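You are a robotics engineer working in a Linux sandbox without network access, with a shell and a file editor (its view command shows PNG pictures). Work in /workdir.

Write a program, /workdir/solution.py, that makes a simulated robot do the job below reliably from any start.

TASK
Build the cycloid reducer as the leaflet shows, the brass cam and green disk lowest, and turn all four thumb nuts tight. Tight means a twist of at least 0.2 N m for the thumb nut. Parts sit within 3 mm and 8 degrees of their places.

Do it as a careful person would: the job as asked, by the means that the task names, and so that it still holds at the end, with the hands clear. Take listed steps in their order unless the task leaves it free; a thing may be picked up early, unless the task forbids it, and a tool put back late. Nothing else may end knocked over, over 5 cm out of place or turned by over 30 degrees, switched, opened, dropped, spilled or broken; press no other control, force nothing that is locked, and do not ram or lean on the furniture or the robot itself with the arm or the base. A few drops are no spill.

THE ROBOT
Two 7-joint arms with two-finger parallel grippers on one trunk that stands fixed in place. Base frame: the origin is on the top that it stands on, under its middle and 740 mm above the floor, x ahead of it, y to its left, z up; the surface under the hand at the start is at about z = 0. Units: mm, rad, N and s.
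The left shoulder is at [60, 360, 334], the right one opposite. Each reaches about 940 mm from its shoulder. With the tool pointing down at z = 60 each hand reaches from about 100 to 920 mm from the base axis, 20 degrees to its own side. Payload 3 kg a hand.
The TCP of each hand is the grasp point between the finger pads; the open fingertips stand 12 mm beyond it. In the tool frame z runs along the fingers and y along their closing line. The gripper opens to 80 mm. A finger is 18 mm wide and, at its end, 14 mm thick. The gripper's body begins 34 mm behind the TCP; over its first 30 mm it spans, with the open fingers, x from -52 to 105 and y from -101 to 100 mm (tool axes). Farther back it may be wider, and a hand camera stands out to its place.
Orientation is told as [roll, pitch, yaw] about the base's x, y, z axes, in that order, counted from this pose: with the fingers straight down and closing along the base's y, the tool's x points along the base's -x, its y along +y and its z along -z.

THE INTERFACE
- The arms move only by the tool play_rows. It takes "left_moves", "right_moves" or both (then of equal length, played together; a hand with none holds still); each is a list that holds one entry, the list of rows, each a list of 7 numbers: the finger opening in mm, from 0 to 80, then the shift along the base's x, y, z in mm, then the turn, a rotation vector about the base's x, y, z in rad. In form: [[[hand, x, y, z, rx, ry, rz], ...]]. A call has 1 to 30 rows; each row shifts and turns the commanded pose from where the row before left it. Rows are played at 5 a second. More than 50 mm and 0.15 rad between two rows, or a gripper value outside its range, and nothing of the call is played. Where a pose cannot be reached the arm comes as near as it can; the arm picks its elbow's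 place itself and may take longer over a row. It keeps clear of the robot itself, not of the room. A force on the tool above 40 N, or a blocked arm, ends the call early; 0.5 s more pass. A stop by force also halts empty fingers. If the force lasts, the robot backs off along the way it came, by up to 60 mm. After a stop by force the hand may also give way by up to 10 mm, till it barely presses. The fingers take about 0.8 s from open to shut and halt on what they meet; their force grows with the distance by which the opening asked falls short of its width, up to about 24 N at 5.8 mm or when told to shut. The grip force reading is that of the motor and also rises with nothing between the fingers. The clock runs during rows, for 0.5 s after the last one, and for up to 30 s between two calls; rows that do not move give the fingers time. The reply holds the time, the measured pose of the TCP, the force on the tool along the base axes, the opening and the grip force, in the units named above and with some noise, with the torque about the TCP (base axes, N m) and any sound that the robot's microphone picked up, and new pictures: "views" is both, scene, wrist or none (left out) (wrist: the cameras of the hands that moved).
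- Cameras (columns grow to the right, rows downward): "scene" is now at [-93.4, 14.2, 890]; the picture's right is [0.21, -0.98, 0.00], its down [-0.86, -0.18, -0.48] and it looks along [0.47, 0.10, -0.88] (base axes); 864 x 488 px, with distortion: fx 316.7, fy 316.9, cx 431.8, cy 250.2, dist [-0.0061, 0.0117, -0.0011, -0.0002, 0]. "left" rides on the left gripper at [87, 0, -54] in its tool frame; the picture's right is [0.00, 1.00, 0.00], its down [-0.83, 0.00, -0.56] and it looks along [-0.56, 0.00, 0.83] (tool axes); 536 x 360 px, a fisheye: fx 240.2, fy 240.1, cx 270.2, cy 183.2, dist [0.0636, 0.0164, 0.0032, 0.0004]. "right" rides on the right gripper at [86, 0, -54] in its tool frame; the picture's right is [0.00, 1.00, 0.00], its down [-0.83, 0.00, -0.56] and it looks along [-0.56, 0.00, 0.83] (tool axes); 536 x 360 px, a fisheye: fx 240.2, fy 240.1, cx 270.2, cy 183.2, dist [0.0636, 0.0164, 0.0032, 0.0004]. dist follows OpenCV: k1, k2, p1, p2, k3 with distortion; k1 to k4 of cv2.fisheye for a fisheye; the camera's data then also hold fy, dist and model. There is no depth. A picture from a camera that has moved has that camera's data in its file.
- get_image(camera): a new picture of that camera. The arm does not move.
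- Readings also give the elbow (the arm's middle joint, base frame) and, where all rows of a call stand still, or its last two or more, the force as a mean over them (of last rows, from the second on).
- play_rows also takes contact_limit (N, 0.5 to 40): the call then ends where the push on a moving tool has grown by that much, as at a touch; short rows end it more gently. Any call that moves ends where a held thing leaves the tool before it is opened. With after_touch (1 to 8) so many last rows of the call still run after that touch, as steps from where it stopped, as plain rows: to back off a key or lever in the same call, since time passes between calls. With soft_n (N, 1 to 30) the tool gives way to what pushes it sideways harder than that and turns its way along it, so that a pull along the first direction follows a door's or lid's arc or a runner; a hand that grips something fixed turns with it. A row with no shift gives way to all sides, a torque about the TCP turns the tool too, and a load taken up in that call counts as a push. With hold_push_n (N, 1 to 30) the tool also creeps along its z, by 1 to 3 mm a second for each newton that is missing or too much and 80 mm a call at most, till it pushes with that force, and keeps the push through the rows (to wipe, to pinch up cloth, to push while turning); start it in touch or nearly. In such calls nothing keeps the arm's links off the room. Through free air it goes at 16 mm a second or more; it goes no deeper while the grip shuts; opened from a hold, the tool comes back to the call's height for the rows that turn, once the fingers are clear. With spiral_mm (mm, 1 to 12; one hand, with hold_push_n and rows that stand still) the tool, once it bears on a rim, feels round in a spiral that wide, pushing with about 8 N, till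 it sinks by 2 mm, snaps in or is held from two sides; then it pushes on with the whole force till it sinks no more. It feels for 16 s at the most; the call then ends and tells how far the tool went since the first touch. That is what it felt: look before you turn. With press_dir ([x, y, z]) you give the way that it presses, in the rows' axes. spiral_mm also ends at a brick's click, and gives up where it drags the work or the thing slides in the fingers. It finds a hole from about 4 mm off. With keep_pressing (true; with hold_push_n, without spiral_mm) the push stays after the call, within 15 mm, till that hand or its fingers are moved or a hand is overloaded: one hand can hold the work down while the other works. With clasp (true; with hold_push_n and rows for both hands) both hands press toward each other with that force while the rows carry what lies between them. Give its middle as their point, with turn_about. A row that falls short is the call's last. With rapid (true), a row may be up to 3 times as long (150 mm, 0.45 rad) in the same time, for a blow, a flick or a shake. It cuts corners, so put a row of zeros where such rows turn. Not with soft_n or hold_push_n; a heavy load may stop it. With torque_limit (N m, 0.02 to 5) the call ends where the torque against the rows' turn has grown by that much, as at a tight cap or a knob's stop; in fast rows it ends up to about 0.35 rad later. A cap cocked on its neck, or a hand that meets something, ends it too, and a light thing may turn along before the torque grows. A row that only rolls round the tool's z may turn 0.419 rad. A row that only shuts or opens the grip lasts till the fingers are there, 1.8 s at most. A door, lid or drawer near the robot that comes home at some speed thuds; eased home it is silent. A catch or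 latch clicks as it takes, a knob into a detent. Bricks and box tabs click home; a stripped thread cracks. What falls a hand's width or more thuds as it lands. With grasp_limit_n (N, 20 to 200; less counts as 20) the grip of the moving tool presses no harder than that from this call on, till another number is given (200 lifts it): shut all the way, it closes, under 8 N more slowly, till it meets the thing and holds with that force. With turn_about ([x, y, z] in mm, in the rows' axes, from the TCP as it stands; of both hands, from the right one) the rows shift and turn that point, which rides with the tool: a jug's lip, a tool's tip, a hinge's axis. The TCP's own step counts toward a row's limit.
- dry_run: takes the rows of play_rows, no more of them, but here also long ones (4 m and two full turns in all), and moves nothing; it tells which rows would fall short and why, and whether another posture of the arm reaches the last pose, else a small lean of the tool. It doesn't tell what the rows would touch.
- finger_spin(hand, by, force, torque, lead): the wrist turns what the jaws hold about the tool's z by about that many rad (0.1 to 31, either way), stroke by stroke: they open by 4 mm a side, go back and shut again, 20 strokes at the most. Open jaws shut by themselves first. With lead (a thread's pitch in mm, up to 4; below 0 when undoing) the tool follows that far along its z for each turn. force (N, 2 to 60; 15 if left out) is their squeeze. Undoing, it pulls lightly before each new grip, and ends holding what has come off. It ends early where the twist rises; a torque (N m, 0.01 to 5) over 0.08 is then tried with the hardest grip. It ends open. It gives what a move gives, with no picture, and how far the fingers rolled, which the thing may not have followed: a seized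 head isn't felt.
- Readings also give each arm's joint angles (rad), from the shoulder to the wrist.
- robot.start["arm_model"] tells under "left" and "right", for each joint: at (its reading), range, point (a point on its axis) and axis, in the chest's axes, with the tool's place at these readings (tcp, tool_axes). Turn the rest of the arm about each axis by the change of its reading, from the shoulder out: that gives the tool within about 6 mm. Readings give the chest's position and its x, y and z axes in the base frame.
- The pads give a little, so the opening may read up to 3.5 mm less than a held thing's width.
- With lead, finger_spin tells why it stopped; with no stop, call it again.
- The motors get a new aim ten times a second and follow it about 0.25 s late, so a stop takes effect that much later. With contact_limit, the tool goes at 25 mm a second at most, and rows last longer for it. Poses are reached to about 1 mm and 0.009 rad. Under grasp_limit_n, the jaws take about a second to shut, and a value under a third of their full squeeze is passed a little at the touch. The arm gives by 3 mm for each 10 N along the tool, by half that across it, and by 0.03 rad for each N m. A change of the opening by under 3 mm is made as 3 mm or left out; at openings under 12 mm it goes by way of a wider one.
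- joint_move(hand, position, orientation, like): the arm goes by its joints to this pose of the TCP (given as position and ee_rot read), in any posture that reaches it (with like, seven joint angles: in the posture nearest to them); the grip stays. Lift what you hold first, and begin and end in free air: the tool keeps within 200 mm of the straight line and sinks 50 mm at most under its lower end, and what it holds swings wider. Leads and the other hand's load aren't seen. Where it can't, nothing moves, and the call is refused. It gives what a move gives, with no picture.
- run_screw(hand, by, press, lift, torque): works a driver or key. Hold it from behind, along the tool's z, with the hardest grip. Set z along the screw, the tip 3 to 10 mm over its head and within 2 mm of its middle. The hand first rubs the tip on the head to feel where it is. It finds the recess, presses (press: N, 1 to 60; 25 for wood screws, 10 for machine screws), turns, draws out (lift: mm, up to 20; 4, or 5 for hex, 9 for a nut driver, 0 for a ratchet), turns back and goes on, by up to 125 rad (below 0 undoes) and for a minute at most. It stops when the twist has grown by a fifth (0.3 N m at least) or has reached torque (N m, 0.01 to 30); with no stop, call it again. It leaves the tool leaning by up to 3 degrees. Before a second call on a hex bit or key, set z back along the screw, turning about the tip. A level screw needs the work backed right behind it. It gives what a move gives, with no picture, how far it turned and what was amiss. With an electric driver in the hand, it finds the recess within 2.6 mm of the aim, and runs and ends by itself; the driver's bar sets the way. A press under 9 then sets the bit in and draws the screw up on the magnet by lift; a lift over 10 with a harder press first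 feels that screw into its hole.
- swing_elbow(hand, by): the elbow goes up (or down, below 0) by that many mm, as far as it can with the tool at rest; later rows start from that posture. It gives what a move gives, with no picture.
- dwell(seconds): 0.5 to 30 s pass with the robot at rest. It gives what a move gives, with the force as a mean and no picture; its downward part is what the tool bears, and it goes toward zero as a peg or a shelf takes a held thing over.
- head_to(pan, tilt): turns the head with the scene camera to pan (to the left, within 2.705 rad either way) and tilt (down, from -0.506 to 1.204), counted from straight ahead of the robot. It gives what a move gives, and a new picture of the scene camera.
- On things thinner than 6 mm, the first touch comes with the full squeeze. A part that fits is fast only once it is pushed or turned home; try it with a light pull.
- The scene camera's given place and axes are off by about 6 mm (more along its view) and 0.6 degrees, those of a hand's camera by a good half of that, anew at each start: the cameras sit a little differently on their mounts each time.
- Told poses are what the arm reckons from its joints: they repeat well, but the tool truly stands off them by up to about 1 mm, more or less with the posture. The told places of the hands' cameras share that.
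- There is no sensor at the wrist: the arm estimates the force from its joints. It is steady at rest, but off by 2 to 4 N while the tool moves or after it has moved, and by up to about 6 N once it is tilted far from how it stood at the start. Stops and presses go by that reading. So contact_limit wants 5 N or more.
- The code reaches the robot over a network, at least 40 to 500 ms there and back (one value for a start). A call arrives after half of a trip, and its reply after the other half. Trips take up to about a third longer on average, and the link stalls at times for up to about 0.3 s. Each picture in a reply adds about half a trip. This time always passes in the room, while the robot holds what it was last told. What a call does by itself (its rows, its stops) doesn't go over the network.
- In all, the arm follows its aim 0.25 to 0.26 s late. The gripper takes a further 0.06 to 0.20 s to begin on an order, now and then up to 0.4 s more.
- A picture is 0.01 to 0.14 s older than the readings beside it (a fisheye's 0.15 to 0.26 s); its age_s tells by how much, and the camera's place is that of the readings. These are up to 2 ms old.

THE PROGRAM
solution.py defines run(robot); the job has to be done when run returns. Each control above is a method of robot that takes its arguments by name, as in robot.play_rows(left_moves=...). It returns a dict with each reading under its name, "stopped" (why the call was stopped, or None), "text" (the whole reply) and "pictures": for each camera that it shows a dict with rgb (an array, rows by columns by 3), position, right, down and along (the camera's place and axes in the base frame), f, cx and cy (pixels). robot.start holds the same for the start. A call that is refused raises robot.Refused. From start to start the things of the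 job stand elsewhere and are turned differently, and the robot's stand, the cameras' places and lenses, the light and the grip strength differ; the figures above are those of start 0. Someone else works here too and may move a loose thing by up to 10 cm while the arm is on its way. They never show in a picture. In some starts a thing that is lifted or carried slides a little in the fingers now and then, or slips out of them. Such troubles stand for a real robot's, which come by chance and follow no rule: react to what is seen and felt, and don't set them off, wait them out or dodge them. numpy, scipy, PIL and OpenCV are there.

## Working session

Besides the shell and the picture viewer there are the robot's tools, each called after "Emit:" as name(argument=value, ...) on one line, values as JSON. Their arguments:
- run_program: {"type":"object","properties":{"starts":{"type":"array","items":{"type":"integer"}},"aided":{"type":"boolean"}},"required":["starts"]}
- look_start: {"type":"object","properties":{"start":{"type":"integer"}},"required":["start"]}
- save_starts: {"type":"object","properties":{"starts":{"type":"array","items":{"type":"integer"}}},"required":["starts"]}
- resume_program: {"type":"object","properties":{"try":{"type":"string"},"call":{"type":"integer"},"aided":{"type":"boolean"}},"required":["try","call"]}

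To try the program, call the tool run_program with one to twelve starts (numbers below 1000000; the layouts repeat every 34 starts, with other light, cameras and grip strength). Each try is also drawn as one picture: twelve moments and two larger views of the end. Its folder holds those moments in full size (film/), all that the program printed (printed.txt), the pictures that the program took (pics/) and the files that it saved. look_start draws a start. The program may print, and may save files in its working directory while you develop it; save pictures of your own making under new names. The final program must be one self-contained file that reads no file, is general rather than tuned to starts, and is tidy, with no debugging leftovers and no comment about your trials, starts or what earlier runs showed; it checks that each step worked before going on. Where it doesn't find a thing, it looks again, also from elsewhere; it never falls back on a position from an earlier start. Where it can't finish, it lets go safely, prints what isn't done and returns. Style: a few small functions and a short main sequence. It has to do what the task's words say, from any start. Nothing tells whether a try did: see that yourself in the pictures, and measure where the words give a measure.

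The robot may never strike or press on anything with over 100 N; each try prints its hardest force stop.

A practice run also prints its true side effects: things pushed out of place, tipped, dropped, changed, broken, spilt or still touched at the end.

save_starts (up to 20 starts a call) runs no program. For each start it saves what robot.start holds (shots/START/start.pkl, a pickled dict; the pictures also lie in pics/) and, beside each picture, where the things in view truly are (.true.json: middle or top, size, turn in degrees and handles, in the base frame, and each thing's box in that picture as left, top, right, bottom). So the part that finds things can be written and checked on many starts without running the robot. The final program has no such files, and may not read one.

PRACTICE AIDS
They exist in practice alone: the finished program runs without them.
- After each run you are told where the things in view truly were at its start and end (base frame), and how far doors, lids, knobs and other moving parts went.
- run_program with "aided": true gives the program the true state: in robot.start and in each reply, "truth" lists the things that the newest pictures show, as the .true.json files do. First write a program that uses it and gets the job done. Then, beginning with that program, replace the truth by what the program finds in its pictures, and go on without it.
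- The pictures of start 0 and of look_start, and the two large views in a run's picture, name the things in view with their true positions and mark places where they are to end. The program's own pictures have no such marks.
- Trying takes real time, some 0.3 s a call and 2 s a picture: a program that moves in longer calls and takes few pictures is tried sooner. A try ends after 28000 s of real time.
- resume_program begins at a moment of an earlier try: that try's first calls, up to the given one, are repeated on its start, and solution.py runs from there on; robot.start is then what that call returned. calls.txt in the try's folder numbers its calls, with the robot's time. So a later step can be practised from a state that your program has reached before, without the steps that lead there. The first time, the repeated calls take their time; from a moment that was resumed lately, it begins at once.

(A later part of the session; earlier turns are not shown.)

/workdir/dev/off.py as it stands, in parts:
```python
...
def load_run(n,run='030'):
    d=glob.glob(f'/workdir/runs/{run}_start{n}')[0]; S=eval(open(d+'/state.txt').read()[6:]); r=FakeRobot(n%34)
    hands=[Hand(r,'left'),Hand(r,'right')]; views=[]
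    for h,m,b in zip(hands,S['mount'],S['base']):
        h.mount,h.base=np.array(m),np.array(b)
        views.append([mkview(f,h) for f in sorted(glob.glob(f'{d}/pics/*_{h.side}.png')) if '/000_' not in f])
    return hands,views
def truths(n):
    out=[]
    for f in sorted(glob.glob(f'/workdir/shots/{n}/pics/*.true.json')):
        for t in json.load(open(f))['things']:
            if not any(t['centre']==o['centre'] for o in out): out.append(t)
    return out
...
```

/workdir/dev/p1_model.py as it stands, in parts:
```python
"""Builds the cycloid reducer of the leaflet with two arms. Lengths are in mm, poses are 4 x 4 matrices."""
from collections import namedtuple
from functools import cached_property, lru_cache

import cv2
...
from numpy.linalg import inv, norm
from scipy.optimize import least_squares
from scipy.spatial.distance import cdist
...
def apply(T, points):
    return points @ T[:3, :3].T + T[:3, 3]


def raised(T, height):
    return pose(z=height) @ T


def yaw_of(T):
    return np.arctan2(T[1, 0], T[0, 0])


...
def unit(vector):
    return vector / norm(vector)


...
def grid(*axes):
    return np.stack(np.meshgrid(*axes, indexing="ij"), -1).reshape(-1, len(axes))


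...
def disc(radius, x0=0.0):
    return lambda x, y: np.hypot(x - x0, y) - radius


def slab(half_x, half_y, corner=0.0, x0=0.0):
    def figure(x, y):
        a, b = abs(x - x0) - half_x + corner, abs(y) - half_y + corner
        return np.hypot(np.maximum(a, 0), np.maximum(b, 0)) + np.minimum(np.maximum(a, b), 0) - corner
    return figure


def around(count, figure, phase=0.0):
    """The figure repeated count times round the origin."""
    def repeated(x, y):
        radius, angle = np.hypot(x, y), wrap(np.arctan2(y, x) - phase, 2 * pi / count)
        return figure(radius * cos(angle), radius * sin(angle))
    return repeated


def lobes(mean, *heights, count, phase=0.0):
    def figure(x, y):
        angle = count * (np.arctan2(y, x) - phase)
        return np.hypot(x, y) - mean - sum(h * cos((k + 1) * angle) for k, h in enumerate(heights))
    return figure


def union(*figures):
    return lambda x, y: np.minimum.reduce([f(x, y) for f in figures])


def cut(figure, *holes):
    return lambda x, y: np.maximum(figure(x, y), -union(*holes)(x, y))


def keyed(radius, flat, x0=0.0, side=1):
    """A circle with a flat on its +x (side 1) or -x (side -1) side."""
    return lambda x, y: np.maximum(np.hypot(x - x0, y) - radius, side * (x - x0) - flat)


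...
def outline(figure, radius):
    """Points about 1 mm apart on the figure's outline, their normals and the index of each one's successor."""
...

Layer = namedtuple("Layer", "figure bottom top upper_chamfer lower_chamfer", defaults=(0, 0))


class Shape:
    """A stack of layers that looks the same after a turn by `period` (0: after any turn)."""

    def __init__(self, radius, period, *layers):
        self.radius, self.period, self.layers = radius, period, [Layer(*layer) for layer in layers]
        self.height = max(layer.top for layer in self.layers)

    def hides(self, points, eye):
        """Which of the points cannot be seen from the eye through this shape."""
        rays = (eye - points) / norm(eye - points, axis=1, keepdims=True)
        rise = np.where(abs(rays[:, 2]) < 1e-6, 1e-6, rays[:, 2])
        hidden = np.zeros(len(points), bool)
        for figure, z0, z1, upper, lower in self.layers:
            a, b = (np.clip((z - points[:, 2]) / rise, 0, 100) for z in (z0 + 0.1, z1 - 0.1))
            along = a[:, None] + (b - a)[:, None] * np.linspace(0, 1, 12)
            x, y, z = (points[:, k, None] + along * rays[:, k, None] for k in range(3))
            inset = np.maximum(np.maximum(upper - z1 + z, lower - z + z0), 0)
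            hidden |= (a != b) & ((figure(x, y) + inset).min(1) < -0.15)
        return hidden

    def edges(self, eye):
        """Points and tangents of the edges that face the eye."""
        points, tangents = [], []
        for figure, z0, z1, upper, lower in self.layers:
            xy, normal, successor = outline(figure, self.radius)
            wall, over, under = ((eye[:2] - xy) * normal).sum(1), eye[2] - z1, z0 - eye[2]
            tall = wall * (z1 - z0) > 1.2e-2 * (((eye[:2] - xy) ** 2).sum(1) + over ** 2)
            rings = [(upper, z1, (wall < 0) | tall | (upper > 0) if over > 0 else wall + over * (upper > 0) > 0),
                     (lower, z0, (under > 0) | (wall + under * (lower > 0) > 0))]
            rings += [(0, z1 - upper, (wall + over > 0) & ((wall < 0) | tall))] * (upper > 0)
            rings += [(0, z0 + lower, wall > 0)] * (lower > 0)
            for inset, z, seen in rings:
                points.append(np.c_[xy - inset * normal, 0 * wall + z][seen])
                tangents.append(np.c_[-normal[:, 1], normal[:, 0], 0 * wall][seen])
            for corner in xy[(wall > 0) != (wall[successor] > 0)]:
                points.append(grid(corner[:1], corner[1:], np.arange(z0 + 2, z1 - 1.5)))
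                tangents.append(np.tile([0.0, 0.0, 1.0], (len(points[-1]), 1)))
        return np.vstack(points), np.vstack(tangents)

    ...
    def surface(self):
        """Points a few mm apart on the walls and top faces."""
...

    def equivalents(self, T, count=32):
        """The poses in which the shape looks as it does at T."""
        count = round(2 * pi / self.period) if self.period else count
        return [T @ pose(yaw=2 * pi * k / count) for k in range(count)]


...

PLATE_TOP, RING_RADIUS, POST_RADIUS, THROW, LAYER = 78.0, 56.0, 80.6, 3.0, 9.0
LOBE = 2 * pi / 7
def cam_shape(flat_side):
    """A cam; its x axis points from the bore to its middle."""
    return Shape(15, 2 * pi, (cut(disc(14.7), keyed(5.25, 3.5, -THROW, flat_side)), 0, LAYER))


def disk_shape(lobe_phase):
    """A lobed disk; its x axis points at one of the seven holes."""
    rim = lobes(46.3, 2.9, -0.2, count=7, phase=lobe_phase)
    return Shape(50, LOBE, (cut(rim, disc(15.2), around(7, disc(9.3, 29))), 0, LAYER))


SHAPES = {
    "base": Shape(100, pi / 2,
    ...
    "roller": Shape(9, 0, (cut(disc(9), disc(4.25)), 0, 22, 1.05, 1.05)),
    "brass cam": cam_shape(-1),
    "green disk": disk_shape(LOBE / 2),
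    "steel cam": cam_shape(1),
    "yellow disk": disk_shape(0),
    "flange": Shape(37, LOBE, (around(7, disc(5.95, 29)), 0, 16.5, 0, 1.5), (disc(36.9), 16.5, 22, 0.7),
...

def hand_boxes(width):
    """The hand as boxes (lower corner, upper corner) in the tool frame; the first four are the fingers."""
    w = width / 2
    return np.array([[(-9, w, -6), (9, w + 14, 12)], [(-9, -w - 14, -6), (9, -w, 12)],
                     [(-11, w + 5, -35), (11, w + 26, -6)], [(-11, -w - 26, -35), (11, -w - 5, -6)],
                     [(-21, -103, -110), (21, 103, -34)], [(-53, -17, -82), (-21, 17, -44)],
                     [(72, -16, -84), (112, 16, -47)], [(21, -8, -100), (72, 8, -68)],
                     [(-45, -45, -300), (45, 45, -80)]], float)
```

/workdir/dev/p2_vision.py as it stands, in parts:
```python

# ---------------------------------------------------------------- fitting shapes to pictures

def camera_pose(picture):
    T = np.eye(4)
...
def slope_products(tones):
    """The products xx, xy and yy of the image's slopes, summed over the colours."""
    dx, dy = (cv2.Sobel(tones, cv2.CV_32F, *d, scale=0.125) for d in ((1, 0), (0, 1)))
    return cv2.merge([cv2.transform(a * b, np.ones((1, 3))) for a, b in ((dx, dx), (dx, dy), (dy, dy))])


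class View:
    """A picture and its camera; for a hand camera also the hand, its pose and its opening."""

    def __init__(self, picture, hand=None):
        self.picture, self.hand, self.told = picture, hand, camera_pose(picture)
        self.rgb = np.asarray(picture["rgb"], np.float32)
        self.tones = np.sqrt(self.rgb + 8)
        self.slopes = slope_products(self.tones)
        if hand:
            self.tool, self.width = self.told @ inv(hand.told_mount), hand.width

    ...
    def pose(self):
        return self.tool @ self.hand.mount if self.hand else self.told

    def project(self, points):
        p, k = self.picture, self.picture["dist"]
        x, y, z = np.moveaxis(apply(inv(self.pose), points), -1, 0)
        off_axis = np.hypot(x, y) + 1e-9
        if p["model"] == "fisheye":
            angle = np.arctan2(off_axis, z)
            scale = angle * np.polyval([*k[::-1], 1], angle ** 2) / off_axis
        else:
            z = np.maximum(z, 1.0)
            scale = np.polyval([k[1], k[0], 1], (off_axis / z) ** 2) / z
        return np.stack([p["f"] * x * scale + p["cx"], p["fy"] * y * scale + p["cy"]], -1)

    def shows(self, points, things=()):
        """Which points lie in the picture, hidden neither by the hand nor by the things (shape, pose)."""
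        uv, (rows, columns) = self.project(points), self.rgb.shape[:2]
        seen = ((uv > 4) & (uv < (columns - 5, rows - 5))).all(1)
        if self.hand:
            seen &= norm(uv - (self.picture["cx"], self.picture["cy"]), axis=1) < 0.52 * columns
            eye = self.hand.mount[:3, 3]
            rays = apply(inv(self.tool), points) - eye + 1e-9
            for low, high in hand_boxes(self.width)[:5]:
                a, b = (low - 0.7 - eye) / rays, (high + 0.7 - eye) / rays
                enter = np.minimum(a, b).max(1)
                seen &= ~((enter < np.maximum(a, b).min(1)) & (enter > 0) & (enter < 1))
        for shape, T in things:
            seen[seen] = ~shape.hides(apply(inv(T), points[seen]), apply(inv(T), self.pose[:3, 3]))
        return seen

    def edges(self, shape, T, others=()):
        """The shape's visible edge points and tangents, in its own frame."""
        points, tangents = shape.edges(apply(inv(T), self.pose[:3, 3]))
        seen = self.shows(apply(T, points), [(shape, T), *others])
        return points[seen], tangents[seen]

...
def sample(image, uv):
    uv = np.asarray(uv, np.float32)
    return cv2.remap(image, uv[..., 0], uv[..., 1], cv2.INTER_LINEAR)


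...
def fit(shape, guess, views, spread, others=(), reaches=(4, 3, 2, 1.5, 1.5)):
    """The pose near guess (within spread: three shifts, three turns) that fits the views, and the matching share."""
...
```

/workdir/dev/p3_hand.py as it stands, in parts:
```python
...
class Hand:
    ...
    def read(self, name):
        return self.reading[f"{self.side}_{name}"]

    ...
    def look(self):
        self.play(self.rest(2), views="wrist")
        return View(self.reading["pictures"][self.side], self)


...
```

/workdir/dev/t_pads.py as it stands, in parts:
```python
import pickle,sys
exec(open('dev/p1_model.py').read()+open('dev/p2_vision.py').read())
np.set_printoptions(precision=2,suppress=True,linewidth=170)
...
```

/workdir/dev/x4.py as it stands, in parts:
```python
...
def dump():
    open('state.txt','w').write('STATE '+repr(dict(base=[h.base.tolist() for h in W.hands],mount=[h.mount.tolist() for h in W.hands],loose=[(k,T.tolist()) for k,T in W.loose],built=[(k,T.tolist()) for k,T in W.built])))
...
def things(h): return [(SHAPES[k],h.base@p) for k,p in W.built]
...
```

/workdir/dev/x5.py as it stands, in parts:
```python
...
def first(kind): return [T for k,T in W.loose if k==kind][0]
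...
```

```bash
cd /workdir; cut -c1-230 runs/026*/printed.txt | head -30; echo ....; cut -c1-230 runs/027*/printed.txt | head -30; cat dev/t_fl2.py
```

```text
air 0.04 0.028 +-0.004
air 0.04 0.077 +-0.005
air 0.04 0.035 +-0.005
air -0.04 0.032 +-0.004
air -0.04 0.040 +-0.006
air -0.04 -0.063 +-0.005
air 0.04 -0.125 +-0.005
air 0.04 -0.043 +-0.007
shut 0.053 +-0.035 nut 4.2
0.01 tool 29.7 0.030 +-0.055 25.2 nut 4.3
0.01 tool 29.3 0.022 +-0.025 25.2 nut 3.3
0.01 tool 28.9 0.007 +-0.045 25.2 nut 2.8
0.03 tool 27.1 0.030 +-0.037 25.2 nut 1.7
0.03 tool 25.3 0.043 +-0.039 25.2 nut 3.3
0.03 tool 23.7 0.030 +-0.041 25.2 nut 3.3
0.03 tool 21.7 0.052 +-0.052 25.2 nut 4.2
0.03 tool 20.0 0.025 +-0.051 25.2 nut 4.7
0.2 tool 8.3 -0.125 +-0.062 24.8 nut 3.5
0.2 tool -2.8 -0.035 +-0.026 25.2 nut 1.4
-0.02 tool -2.1 -0.008 +-0.061 25.2 nut 1.4
-0.02 tool -0.9 0.075 +-0.023 24.8 nut 2.3
-0.02 tool 0.3 0.038 +-0.019 24.8 nut 2.2
-0.02 tool 1.6 0.085 +-0.029 24.8 nut 2.6
-0.02 tool 2.3 0.075 +-0.049 24.8 nut 2.0
-0.02 tool 3.4 0.005 +-0.035 24.8 nut 2.4
-0.02 tool 4.4 -0.050 +-0.058 24.8 nut 2.1
-0.02 tool 5.5 -0.043 +-0.037 24.8 nut 2.7
-0.02 tool 6.7 0.005 +-0.097 24.8 nut 2.6
end
....
('nut -16.0 z 110.4', [130.0])
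0.08 35 s z 125.2 : 5.445; strokes: 4; stopped: the twist at the wrist rose to the torque asked for ('nut -14.6 z 110.0', [131.0])
0.12 12 s z 125.1 : 0.035; strokes: 2; stopped: the twist at the wrist rose to the torque asked for ('nut -17.3 z 109.8', [127.0])
0.16 12 s z 124.9 : 0.017; strokes: 2; stopped: the twist at the wrist rose to the torque asked for ('nut 14.6 z 109.9', [125.0])
0.2 12 s z 124.8 : 0.017; strokes: 2; stopped: the twist at the wrist rose to the torque asked for ('nut 11.6 z 109.7', [120.0])
0.25 12 s z 124.9 : 0.035; strokes: 2; stopped: the twist at the wrist rose to the torque asked for ('nut 3.9 z 109.9', [113.0])
0.3 12 s z 124.7 : 0.035; strokes: 2; stopped: the twist at the wrist rose to the torque asked for ('nut 1.6 z 109.9', [110.0])
0.4 23 s z 124.7 : 2.007; strokes: 3 ('nut 0.6 z 109.9', [108.0])
0.5 22 s z 124.7 : 2.007; strokes: 3 ('nut -1.4 z 109.9', [108.0])
0.7 23 s z 125.0 : 2.007; strokes: 3 ('nut -0.1 z 109.9', [107.0])
1.0 14 s z 124.9 : 2.007; strokes: 2 ('nut -1.3 z 109.9', [107.0])
fast [-0.2, 0.2, -0.01] None
('nut -1.2 z 110.1', [107.0])
fast [-0.06, 0.19, 0.2] None
('nut -1.2 z 110.1', [107.0])
end
exec(open('/workdir/dev/off.py').read())
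S=state('017'); sh=SHAPES['flange']
h=Hand(FakeRobot(0),'right'); h.mount=np.array(S['mount'][1]); B=np.array(S['base'][1])
V=lambda n,w:mkview(f'runs/021_start0/pics/{n}_right.png',h,w)
T0=pose(417.9,48.8,0,np.radians(168)); sp=(1,1,.1,.001,.001,.0001)
v0=V(312,52.7); held=inv(v0.tool)@T0
cases=[(V(310,52.7),T0,sp,()),(v0,T0,sp,())]+[(v,v.tool@held,(1,1,.5,.02,.02,.0001),()) for v in (V(315,39.8),V(318,39.8),V(320,39.8),V(323,39.8))]
ys=np.arange(-26,26,2.); tot=0
for v,T,sp,_ in cases:
    T=fit(sh,T,[v],sp)[0]; c=[]; t=time.time()
    for y in ys:
        Q=T@pose(yaw=np.radians(y)); P,tg=v.edges(sh,Q); m=P[:,2]<16
        c.append(edge_support(v,P[m],tg[m],[Q],.8)[0]*m.sum())
    print(np.round(c).astype(int),round(time.time()-t,2)); tot=tot+np.array(c)
print(np.round(tot).astype(int)); print(ys.astype(int))
```

```bash
cd /workdir/dev; mkdir -p old; cp p?_*.py old/; python3 - <<'EOF'
s=open('p1_model.py').read()
s=s.replace("from scipy.optimize","from scipy.ndimage import label, maximum_filter\nfrom scipy.optimize")
s=s.replace("from collections import namedtuple\n","from collections import namedtuple\nfrom copy import copy\n")
a=s.index('Layer = namedtuple'); b=s.index('    def edges(self, eye):')
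s=s[:a]+'''Layer = namedtuple("Layer", "figure bottom top upper_chamfer lower_chamfer", defaults=(0, 0))


class Shape:
    """A stack of layers that looks the same after a turn by `period` (0: after any turn)."""

    def __init__(self, radius, period, *layers, face=0):
        self.radius, self.period, self.layers = radius, period, [Layer(*layer) for layer in layers]
        self.height, self.face = max(layer.top for layer in self.layers), self.layers[face]

    def hides(self, points, eye):
        """Which of the points cannot be seen from the eye through this shape."""
        distance = norm(eye - points, axis=1)
        rays = (eye - points) / distance[:, None]
        rise = np.where(abs(rays[:, 2]) < 1e-6, 1e-6, rays[:, 2])
        hidden = np.zeros(len(points), bool)
        for figure, z0, z1, upper, lower in self.layers:
            a, b = np.sort([np.clip((z - points[:, 2]) / rise, 0, distance) for z in (z0 + 0.1, z1 - 0.1)], 0)
            along = a[:, None] + np.minimum(b - a, 100 + z1 - z0)[:, None] * np.linspace(0, 1, 12)
            x, y, z = (points[:, k, None] + along * rays[:, k, None] for k in range(3))
            inset = np.maximum(np.maximum(upper - z1 + z, lower - z + z0), 0)
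            hidden |= (a != b) & ((figure(x, y) + inset).min(1) < -0.15)
        return hidden

'''+s[b:]
s=s.replace("] * (upper > 0)\n","] * bool(upper)\n").replace("] * (lower > 0)\n","] * bool(lower)\n")
a=s.index('    def equivalents('); b=s.index('PLATE_TOP, RING')
s=s[:a]+'''    def turns(self, step):
        """Angles about a step apart that cover all the ways in which the shape can look."""
        return np.linspace(-self.period / 2, self.period / 2, int(self.period / step) + 1, endpoint=False)

    def equivalents(self, T):
        """The poses in which the shape looks as it does at T."""
        count = round(2 * pi / self.period) if self.period else 32
        return [T @ pose(yaw=2 * pi * k / count) for k in range(count)]


class Tipped(Shape):
    """A shape that is tipped over into the pose `turn`; its face tells roughly how it looks from above."""

    def __init__(self, shape, turn, radius, period, *face):
        super().__init__(radius, period, face)
        self.shape, self.turn, self.surface = shape, turn, apply(turn, shape.surface)
        self.height = self.surface[:, 2].max()

    def hides(self, points, eye):
        return self.shape.hides(apply(inv(self.turn), points), apply(inv(self.turn), eye))

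    def edges(self, eye):
        points, tangents = self.shape.edges(apply(inv(self.turn), eye))
        return apply(self.turn, points), tangents @ self.turn[:3, :3].T


'''+s[b:]
a=s.index('SHAPES = {'); b=s.index('def hand_boxes')
s=s[:a]+'''def rack_pegs(x, y):
    return np.hypot(abs(abs(x) - 49.6) - 24.8, abs(y) - 25.8) - 3


BASE = Shape(100, pi / 2,
             (slab(69.3, 69.3, 12), 70, PLATE_TOP),
             (around(8, disc(3.9, RING_RADIUS)), PLATE_TOP, 100.5, 1.5),
             (around(4, disc(6.4, POST_RADIUS), pi / 4), PLATE_TOP, 102.3),
             (around(4, disc(2.85, POST_RADIUS), pi / 4), 102.3, 123.5))
SHAFT = Shape(6, 2 * pi, (lambda x, y: keyed(4.95, 3.1)(y, x), PLATE_TOP, 94.5, 1.1))  # its flat faces +y
ROLLER = Shape(9, 0, (cut(disc(9), disc(4.25)), 0, 22, 1.05, 1.05))

SHAPES = {
    "roller": ROLLER,
    "lying roller": Tipped(ROLLER, pose(-11, 0, 9, pitch=pi / 2), 14, pi, slab(11, 9.5), 0, 12),
    "brass cam": cam_shape(-1),
    "green disk": disk_shape(LOBE / 2),
    "steel cam": cam_shape(1),
    "yellow disk": disk_shape(0),
    "flange": Shape(37, LOBE, (around(7, disc(5.95, 29)), 0, 16.5, 0, 1.5), (disc(36.9), 16.5, 22, 0.7),
                    (disc(19.9), 22, 49.5, 2), face=1),
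    "bearing": Shape(26, 0, (cut(disc(25.7), disc(20.35)), 0, 12, 1.35)),
    "cover": Shape(90, pi / 2, (cut(union(disc(35.65), around(4, slab(64.25, 8.8, 8.8)),
                                          around(4, slab(88.8, 8.8, 8.8), pi / 4)),
                                    disc(26.5), around(4, disc(3.5, POST_RADIUS), pi / 4)), 0, 7.7)),
    "nut": Shape(13, pi / 5, (cut(lobes(12.35, 0.45, count=10), disc(3.3)), 0, 12)),
    "rack": Shape(112, pi, (slab(98.7, 49.5), 0, 6), (rack_pegs, 6, 14)),
    "leaflet": Tipped(Shape(212, pi, (slab(148.5, 210), -1, 0)), pose(pitch=-pi / 3) @ pose(148.5), 212, 2 * pi,
                      slab(4, 210, 0, 4), 0, 6),
    "base": Shape(100, pi, (slab(62, 84), 0, 8), (slab(52, 55), 8, 70), *BASE.layers, *SHAFT.layers),
    "mast": Shape(95, 0, (disc(46), 0, 46), (slab(81, 26, 5, -9), 75, 102), (slab(45, 30, 5, -15), 0, 400)),
    "arm": Shape(160, 0, (slab(95, 98, 20, -60), 0, 20), (disc(75), 0, 400), face=1),
}

# Hue (degrees), saturation and brightness (the table's is 110), each from and to.
WHITE, YELLOW, TABLE = (0, 360, 0, 0.28, 100, 999), (31, 62, 0.22, 1, 105, 999), (8, 33, 0.25, 0.62, 30, 999)
PAINTS = {
    "roller": WHITE, "lying roller": WHITE, "leaflet": WHITE, "brass cam": YELLOW, "yellow disk": YELLOW,
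    "steel cam": (0, 360, 0, 0.22, 75, 999), "green disk": (110, 170, 0.25, 1, 30, 999),
    "flange": (195, 240, 0.4, 1, 20, 999), "bearing": (0, 360, 0, 0.3, 0, 999), "cover": (-15, 12, 0.45, 1, 60, 999),
    "nut": (0, 360, 0, 0.28, 0, 85), "rack": (0, 360, 0, 0.2, 80, 999),
}


class Thing:
    """Something of a known kind at a pose."""

    def __init__(self, kind, T):
        self.kind, self.pose, self.shape, self.part = kind, T, SHAPES[kind], kind.replace("lying ", "")

    @property
    def points(self):
        return apply(self.pose, self.shape.surface)

    def gap(self, T, layer=None):
        """How far the pose T lies outside this thing's face (or the layer), seen from above."""
        return (layer or self.shape.face).figure(*apply(inv(self.pose), T[:3, 3])[:2])


'''+s[b:]
s=s[:s.index("\n\n# ---------------------------------------------------------------- fitting")] if "- fitting" in s else s
open('p1_model.py','w').write(s)

s=open('p2_vision.py').read()
s=s.replace('''class View:''','''def painted(rgb, paint):
    """Where the colours lie within the paint's range."""
    hue, saturation, brightness = cv2.split(cv2.cvtColor(np.maximum(rgb, 0), cv2.COLOR_RGB2HSV))
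    return (((hue - paint[0]) % 360 <= paint[1] - paint[0]) & (paint[2] <= saturation) & (saturation <= paint[3])
            & (paint[4] <= brightness) & (brightness <= paint[5]))


class View:''')
s=s.replace('''        self.rgb = np.asarray(picture["rgb"], np.float32)
''','''        self.rgb = np.array(picture["rgb"], np.float32)
        self.rgb *= np.clip(110 / np.median(np.r_[self.rgb[painted(self.rgb, TABLE), 0], 110]), 0.6, 1.6)
''')
s=s.replace('''    def project(self, points):''','''    def in_hand(self):
        """This view with the tool frame in place of the robot's."""
        view = copy(self)
        view.tool = np.eye(4)
        return view

    def project(self, points):''')
s=s.replace("""hidden neither by the hand nor by the things (shape, pose).""","""hidden neither by the hand nor by the things.""")
s=s.replace('''        for shape, T in things:
            seen[seen] = ~shape.hides(apply(inv(T), points[seen]), apply(inv(T), self.pose[:3, 3]))
        return seen
''','''        for thing in things:
            near = seen & (norm(points - thing.pose[:3, 3], axis=1) < thing.shape.radius + 2.5 * thing.shape.height)
            if near.any():
                seen[near] = ~self.hidden(points[near], thing.shape, thing.pose)
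        return seen

    def hidden(self, points, shape, T):
        return shape.hides(apply(inv(T), points), apply(inv(T), self.pose[:3, 3]))
''')
s=s.replace('''        seen = self.shows(apply(T, points), [(shape, T), *others])
''','''        seen = self.shows(apply(T, points), others) & ~self.hidden(apply(T, points), shape, T)
''')
s+='''

# ---------------------------------------------------------------- finding things on the table

class Chart:
    """Pictures laid on level planes over the table, the nearest one counting most."""

    def __init__(self, views, things, cell):
        self.views, self.things, self.cell, self.planes = views, things, cell, {}
        eyes = np.array([view.pose[:2, 3] for view in views])
        corners = np.clip([eyes.min(0) - 500, eyes.max(0) + 500], (-30, -900), (850, 900)).T
        self.xs, self.ys = (a + cell * np.arange((b - a) / cell // 5 * 5) for a, b in corners)

    def plane(self, z):
        """The colours at this height, and the edges there as cosine and sine of their doubled direction."""
        if z not in self.planes:
            xs, ys, size = self.xs[2::5], self.ys[2::5], (len(self.ys), len(self.xs))
            points, total = grid(xs, ys, [z]), np.full((*size[::-1], 6), 1e-9, np.float32)
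            for view in self.views:
                distance = norm(points - view.pose[:3, 3], axis=1)
                weight = (distance < 2.1 * view.pose[2, 3]) * (300 / np.maximum(distance, 250)) ** 4
                weight[weight > 0] *= view.shows(points[weight > 0], self.things)
                weight = cv2.GaussianBlur(np.float32(weight).reshape(len(xs), -1), (3, 3), 0.5) ** 2 / (weight.max() + 1e-9)
                tones = sample(view.tones, cv2.resize(np.float32(view.project(points)).reshape(len(xs), -1, 2), size))
                yy, xy, xx = cv2.split(cv2.GaussianBlur(slope_products(tones), (0, 0), 0.8))
                layers = cv2.merge([tones, (xx - yy) / (xx + yy + 0.08), 2 * xy / (xx + yy + 0.08), np.ones_like(xx)])
                total += cv2.resize(weight, size)[..., None] * layers
            total /= total[..., 5:]
            self.planes[z] = total[..., :3] ** 2 - 8, total[..., 3], total[..., 4]
        return self.planes[z]

    def likely(self, shape, paint, yaws):
        """Poses at which the outline and the paint of the shape's face show, the likeliest first."""
        (colours, cosines, sines), figure = self.plane(round(shape.face.top / 3) * 3), shape.face.figure
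        inside, half, scores = np.float32(painted(colours, paint)), int(shape.radius / self.cell) + 2, []
        offsets = self.cell * grid(*[np.arange(-half, half + 1)] * 2)
        for yaw in yaws:
            turn = pose(yaw=yaw)[:2, :2]
            xy, normal = (part @ turn.T for part in outline(figure, shape.radius)[:2])
            kernels = np.zeros((3, 2 * half + 1, 2 * half + 1), np.float32)
            np.add.at(kernels[:2], (slice(None), *(np.round(xy / self.cell).astype(int) + half).T),
                      np.array([normal[:, 0] ** 2 - normal[:, 1] ** 2, 2 * normal.prod(1)]) / len(xy))
            kernels[2].flat = unit(figure(*(offsets @ turn).T) < -1) ** 2
            a, b, share = (cv2.filter2D(image, -1, kernel, borderType=cv2.BORDER_CONSTANT)
                           for image, kernel in zip((cosines, sines, inside), kernels))
            scores.append((a + b) * share)
        score, turns = np.max(scores, 0), np.argmax(scores, 0)
        peaks = sorted(np.argwhere((score == maximum_filter(score, 9)) & (score > 0.2)), key=lambda at: -score[tuple(at)])
        return [(score[i, j], pose(self.xs[i], self.ys[j], 0, yaws[turns[i, j]])) for i, j in peaks]

    def table_edges(self):
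        """The x of the table's far edge and the y of its right edge."""
        patches = label(cv2.blur(np.float32(painted(self.plane(6)[0], TABLE)), (7, 7)) > 0.8)[0]
        i, j = np.nonzero(patches == 1 + np.bincount(patches.ravel())[1:].argmax())
        return self.xs[i.max()] + 3 * self.cell, self.ys[j.min()] - 3 * self.cell


def level(shape):
    """How far a guess of a pose on the table may be off."""
    return 5, 5, 0.05, 0.001, 0.001, 0.1 if shape.period else 0.001


def best_views(views, thing, others, count=3):
    """The nearest views that show most of the thing."""
    points = thing.points[::1 + len(thing.shape.surface) // 60]
    merit = [view.shows(points, others).mean() / norm(view.pose[:3, 3] - thing.pose[:3, 3]) for view in views]
    return [views[k] for k in np.argsort(merit)[::-1][:count] if merit[k] >= 0.5 * max(merit)]
'''
open('p2_vision.py','w').write(s)
EOF
cat > t_det.py <<'EOF'
from off import *
NEEDED={"leaflet":1,"rack":1,"cover":1,"green disk":1,"yellow disk":1,"flange":1,"bearing":1,"brass cam":1,"steel cam":1,"nut":4,"roller":8}
for n in map(int,sys.argv[1:]):
    hands,(a,b)=load_run(n); views=a[:10]+b[:10]; t=time.time(); tr=truths(n)
    known=[Thing('mast',pose())]+[Thing('arm',pose(*h.shoulder)) for h in hands]
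    c=Chart(a[:6]+b[:6],known,3); r=c.likely(BASE,(0,360,0,.35,0,999),BASE.turns(.04)); print(n,'base',[(round(float(s),2),(inv(hands[0].base)@T)[:2,3]) for s,T in r[:2]],'edges',c.table_edges(),time.time()-t)
    known.append(Thing('base',hands[0].base)); c=Chart(views,known,3); fine=None
    for part,count in NEEDED.items():
        if part=='cover': c=Chart(views,list(known),1.5)
        cands=[]
        for kind in [k for k in SHAPES if k.endswith(part)]:
            sh=SHAPES[kind]; yaws=np.arange(-.4,.4,.015) if part=='leaflet' else sh.turns(2*c.cell/sh.radius)
            for s,T in c.likely(sh,PAINTS[kind],yaws)[:count+3]:
                for k in known:
                    if k.kind in('rack','base') and k.gap(T,k.shape.layers[0])<0: T=raised(T,k.shape.layers[0].top)
                th=Thing(kind,T); vs=best_views(views,th,known)
                th.pose,q=fit(sh,T,vs,level(sh),known,(3,2,1.5,1.5)); cands.append((s*q,s,q,th,len(vs)))
        out=[]; got=0
        for m,s,q,th,nv in sorted(cands,key=lambda t:-t[0]):
            if any(k.kind in NEEDED and k.kind not in('rack','leaflet') and k.gap(th.pose)<th.shape.radius/2 for k in known):
                continue
            p=th.pose[:2,3]; d=min(tr,key=lambda t:norm(p-t['centre'][:2])); e=norm(p-d['centre'][:2])
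            out.append(('' if got<count else '| ')+f"{th.kind[:1] if part=='roller' else ''}{s:.2f}*{q:.2f}:"+(f"{d['name'].split()[-1][:1]}{e:.1f}" if e<6 else str(p.astype(int).tolist()).replace(' ','')))
            if got<count: known.append(th)
            got+=1
            if got>count: break
        print('   ',part,' '.join(out),np.degrees(yaw_of(known[-1].pose)).round(1) if part in('leaflet','rack','brass cam','steel cam') else '',[t['yaw'] for t in tr if t['name']==part] if 'cam' in part else '')
    print('   ',round(time.time()-t),'s')
    pickle.dump([(k.kind,k.pose) for k in known],open(f'/tmp/known{n}.pkl','wb'))
EOF
python3 t_det.py 1 13
```

```text
1 base [(0.71, array([ 0.13, -0.39])), (0.55, array([-180.73, -525.09]))] edges (np.float64(732.0), np.float64(-449.1214526868238)) 0.986309289932251
    leaflet 0.80*0.60:[506,181] | 0.37*0.21:[621,181] -1.8 
    rack 0.92*0.79:[230,-50] | 0.39*0.67:[570,170] -90.1 
    cover 0.84*0.71:c0.8  
    green disk 0.88*0.75:d4.0  
    yellow disk 0.94*0.86:d2.6  
    flange 0.90*0.72:f0.3  
    bearing 0.86*0.65:b1.0 | 0.33*1.00:[717,381]  
    brass cam 0.89*0.81:c1.2 -57.5 [-61.0]
    steel cam 0.90*0.76:c0.9 | 0.34*0.30:r2.1 159.6 [-14.0]
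    nut 0.68*0.91:[369,-106] 0.66*0.90:[333,-154] 0.65*0.88:[447,-83] 0.68*0.84:n1.5 | 0.35*0.40:[212,125]  
    roller r0.87*0.80:r0.6 r0.88*0.72:r0.5 r0.86*0.67:r0.4 r0.84*0.67:r1.2 r0.80*0.64:r1.0 r0.81*0.60:r0.8 r0.84*0.56:r1.3 l0.43*0.73:[522,168] | l0.43*0.47:[119,-332]  
    22 s
13 base [(0.73, array([3.02, 0.42])), (0.58, array([-222.08, -203.46]))] edges (np.float64(783.0), np.float64(-797.5625926661382)) 1.0302670001983643
    leaflet 0.88*0.78:[566,-158] | 0.55*0.43:[712,-113] 0.1 
    rack 0.90*0.68:[234,-417] | 0.41*0.98:[672,3] 76.5 
    cover 0.80*0.76:c1.4  
    green disk 0.89*0.72:d2.9  
    yellow disk 0.94*0.80:d1.5  
    flange 0.67*0.68:f2.8 | 0.25*0.16:[714,567]  
    bearing 0.82*0.64:b3.2 | 0.43*0.42:[584,-346]  
    brass cam 0.84*0.87:c0.2 -134.0 [-134.0]
    steel cam 0.89*0.76:c1.2 | 0.31*0.59:[577,-355] 97.2 [-94.0]
    nut 0.67*0.89:[417,-369] 0.64*0.87:n2.5 0.64*0.82:[571,-514] 0.61*0.85:[418,-297] | 0.33*0.44:[262,-75]  
    roller r0.85*0.77:r1.6 r0.83*0.65:r0.2 r0.81*0.66:r1.6 r0.85*0.62:r0.1 r0.84*0.62:r1.5 r0.84*0.61:r0.5 r0.86*0.53:r0.9 l0.72*0.61:r1.2 | l0.48*0.83:[582,-168]  
    22 s
```

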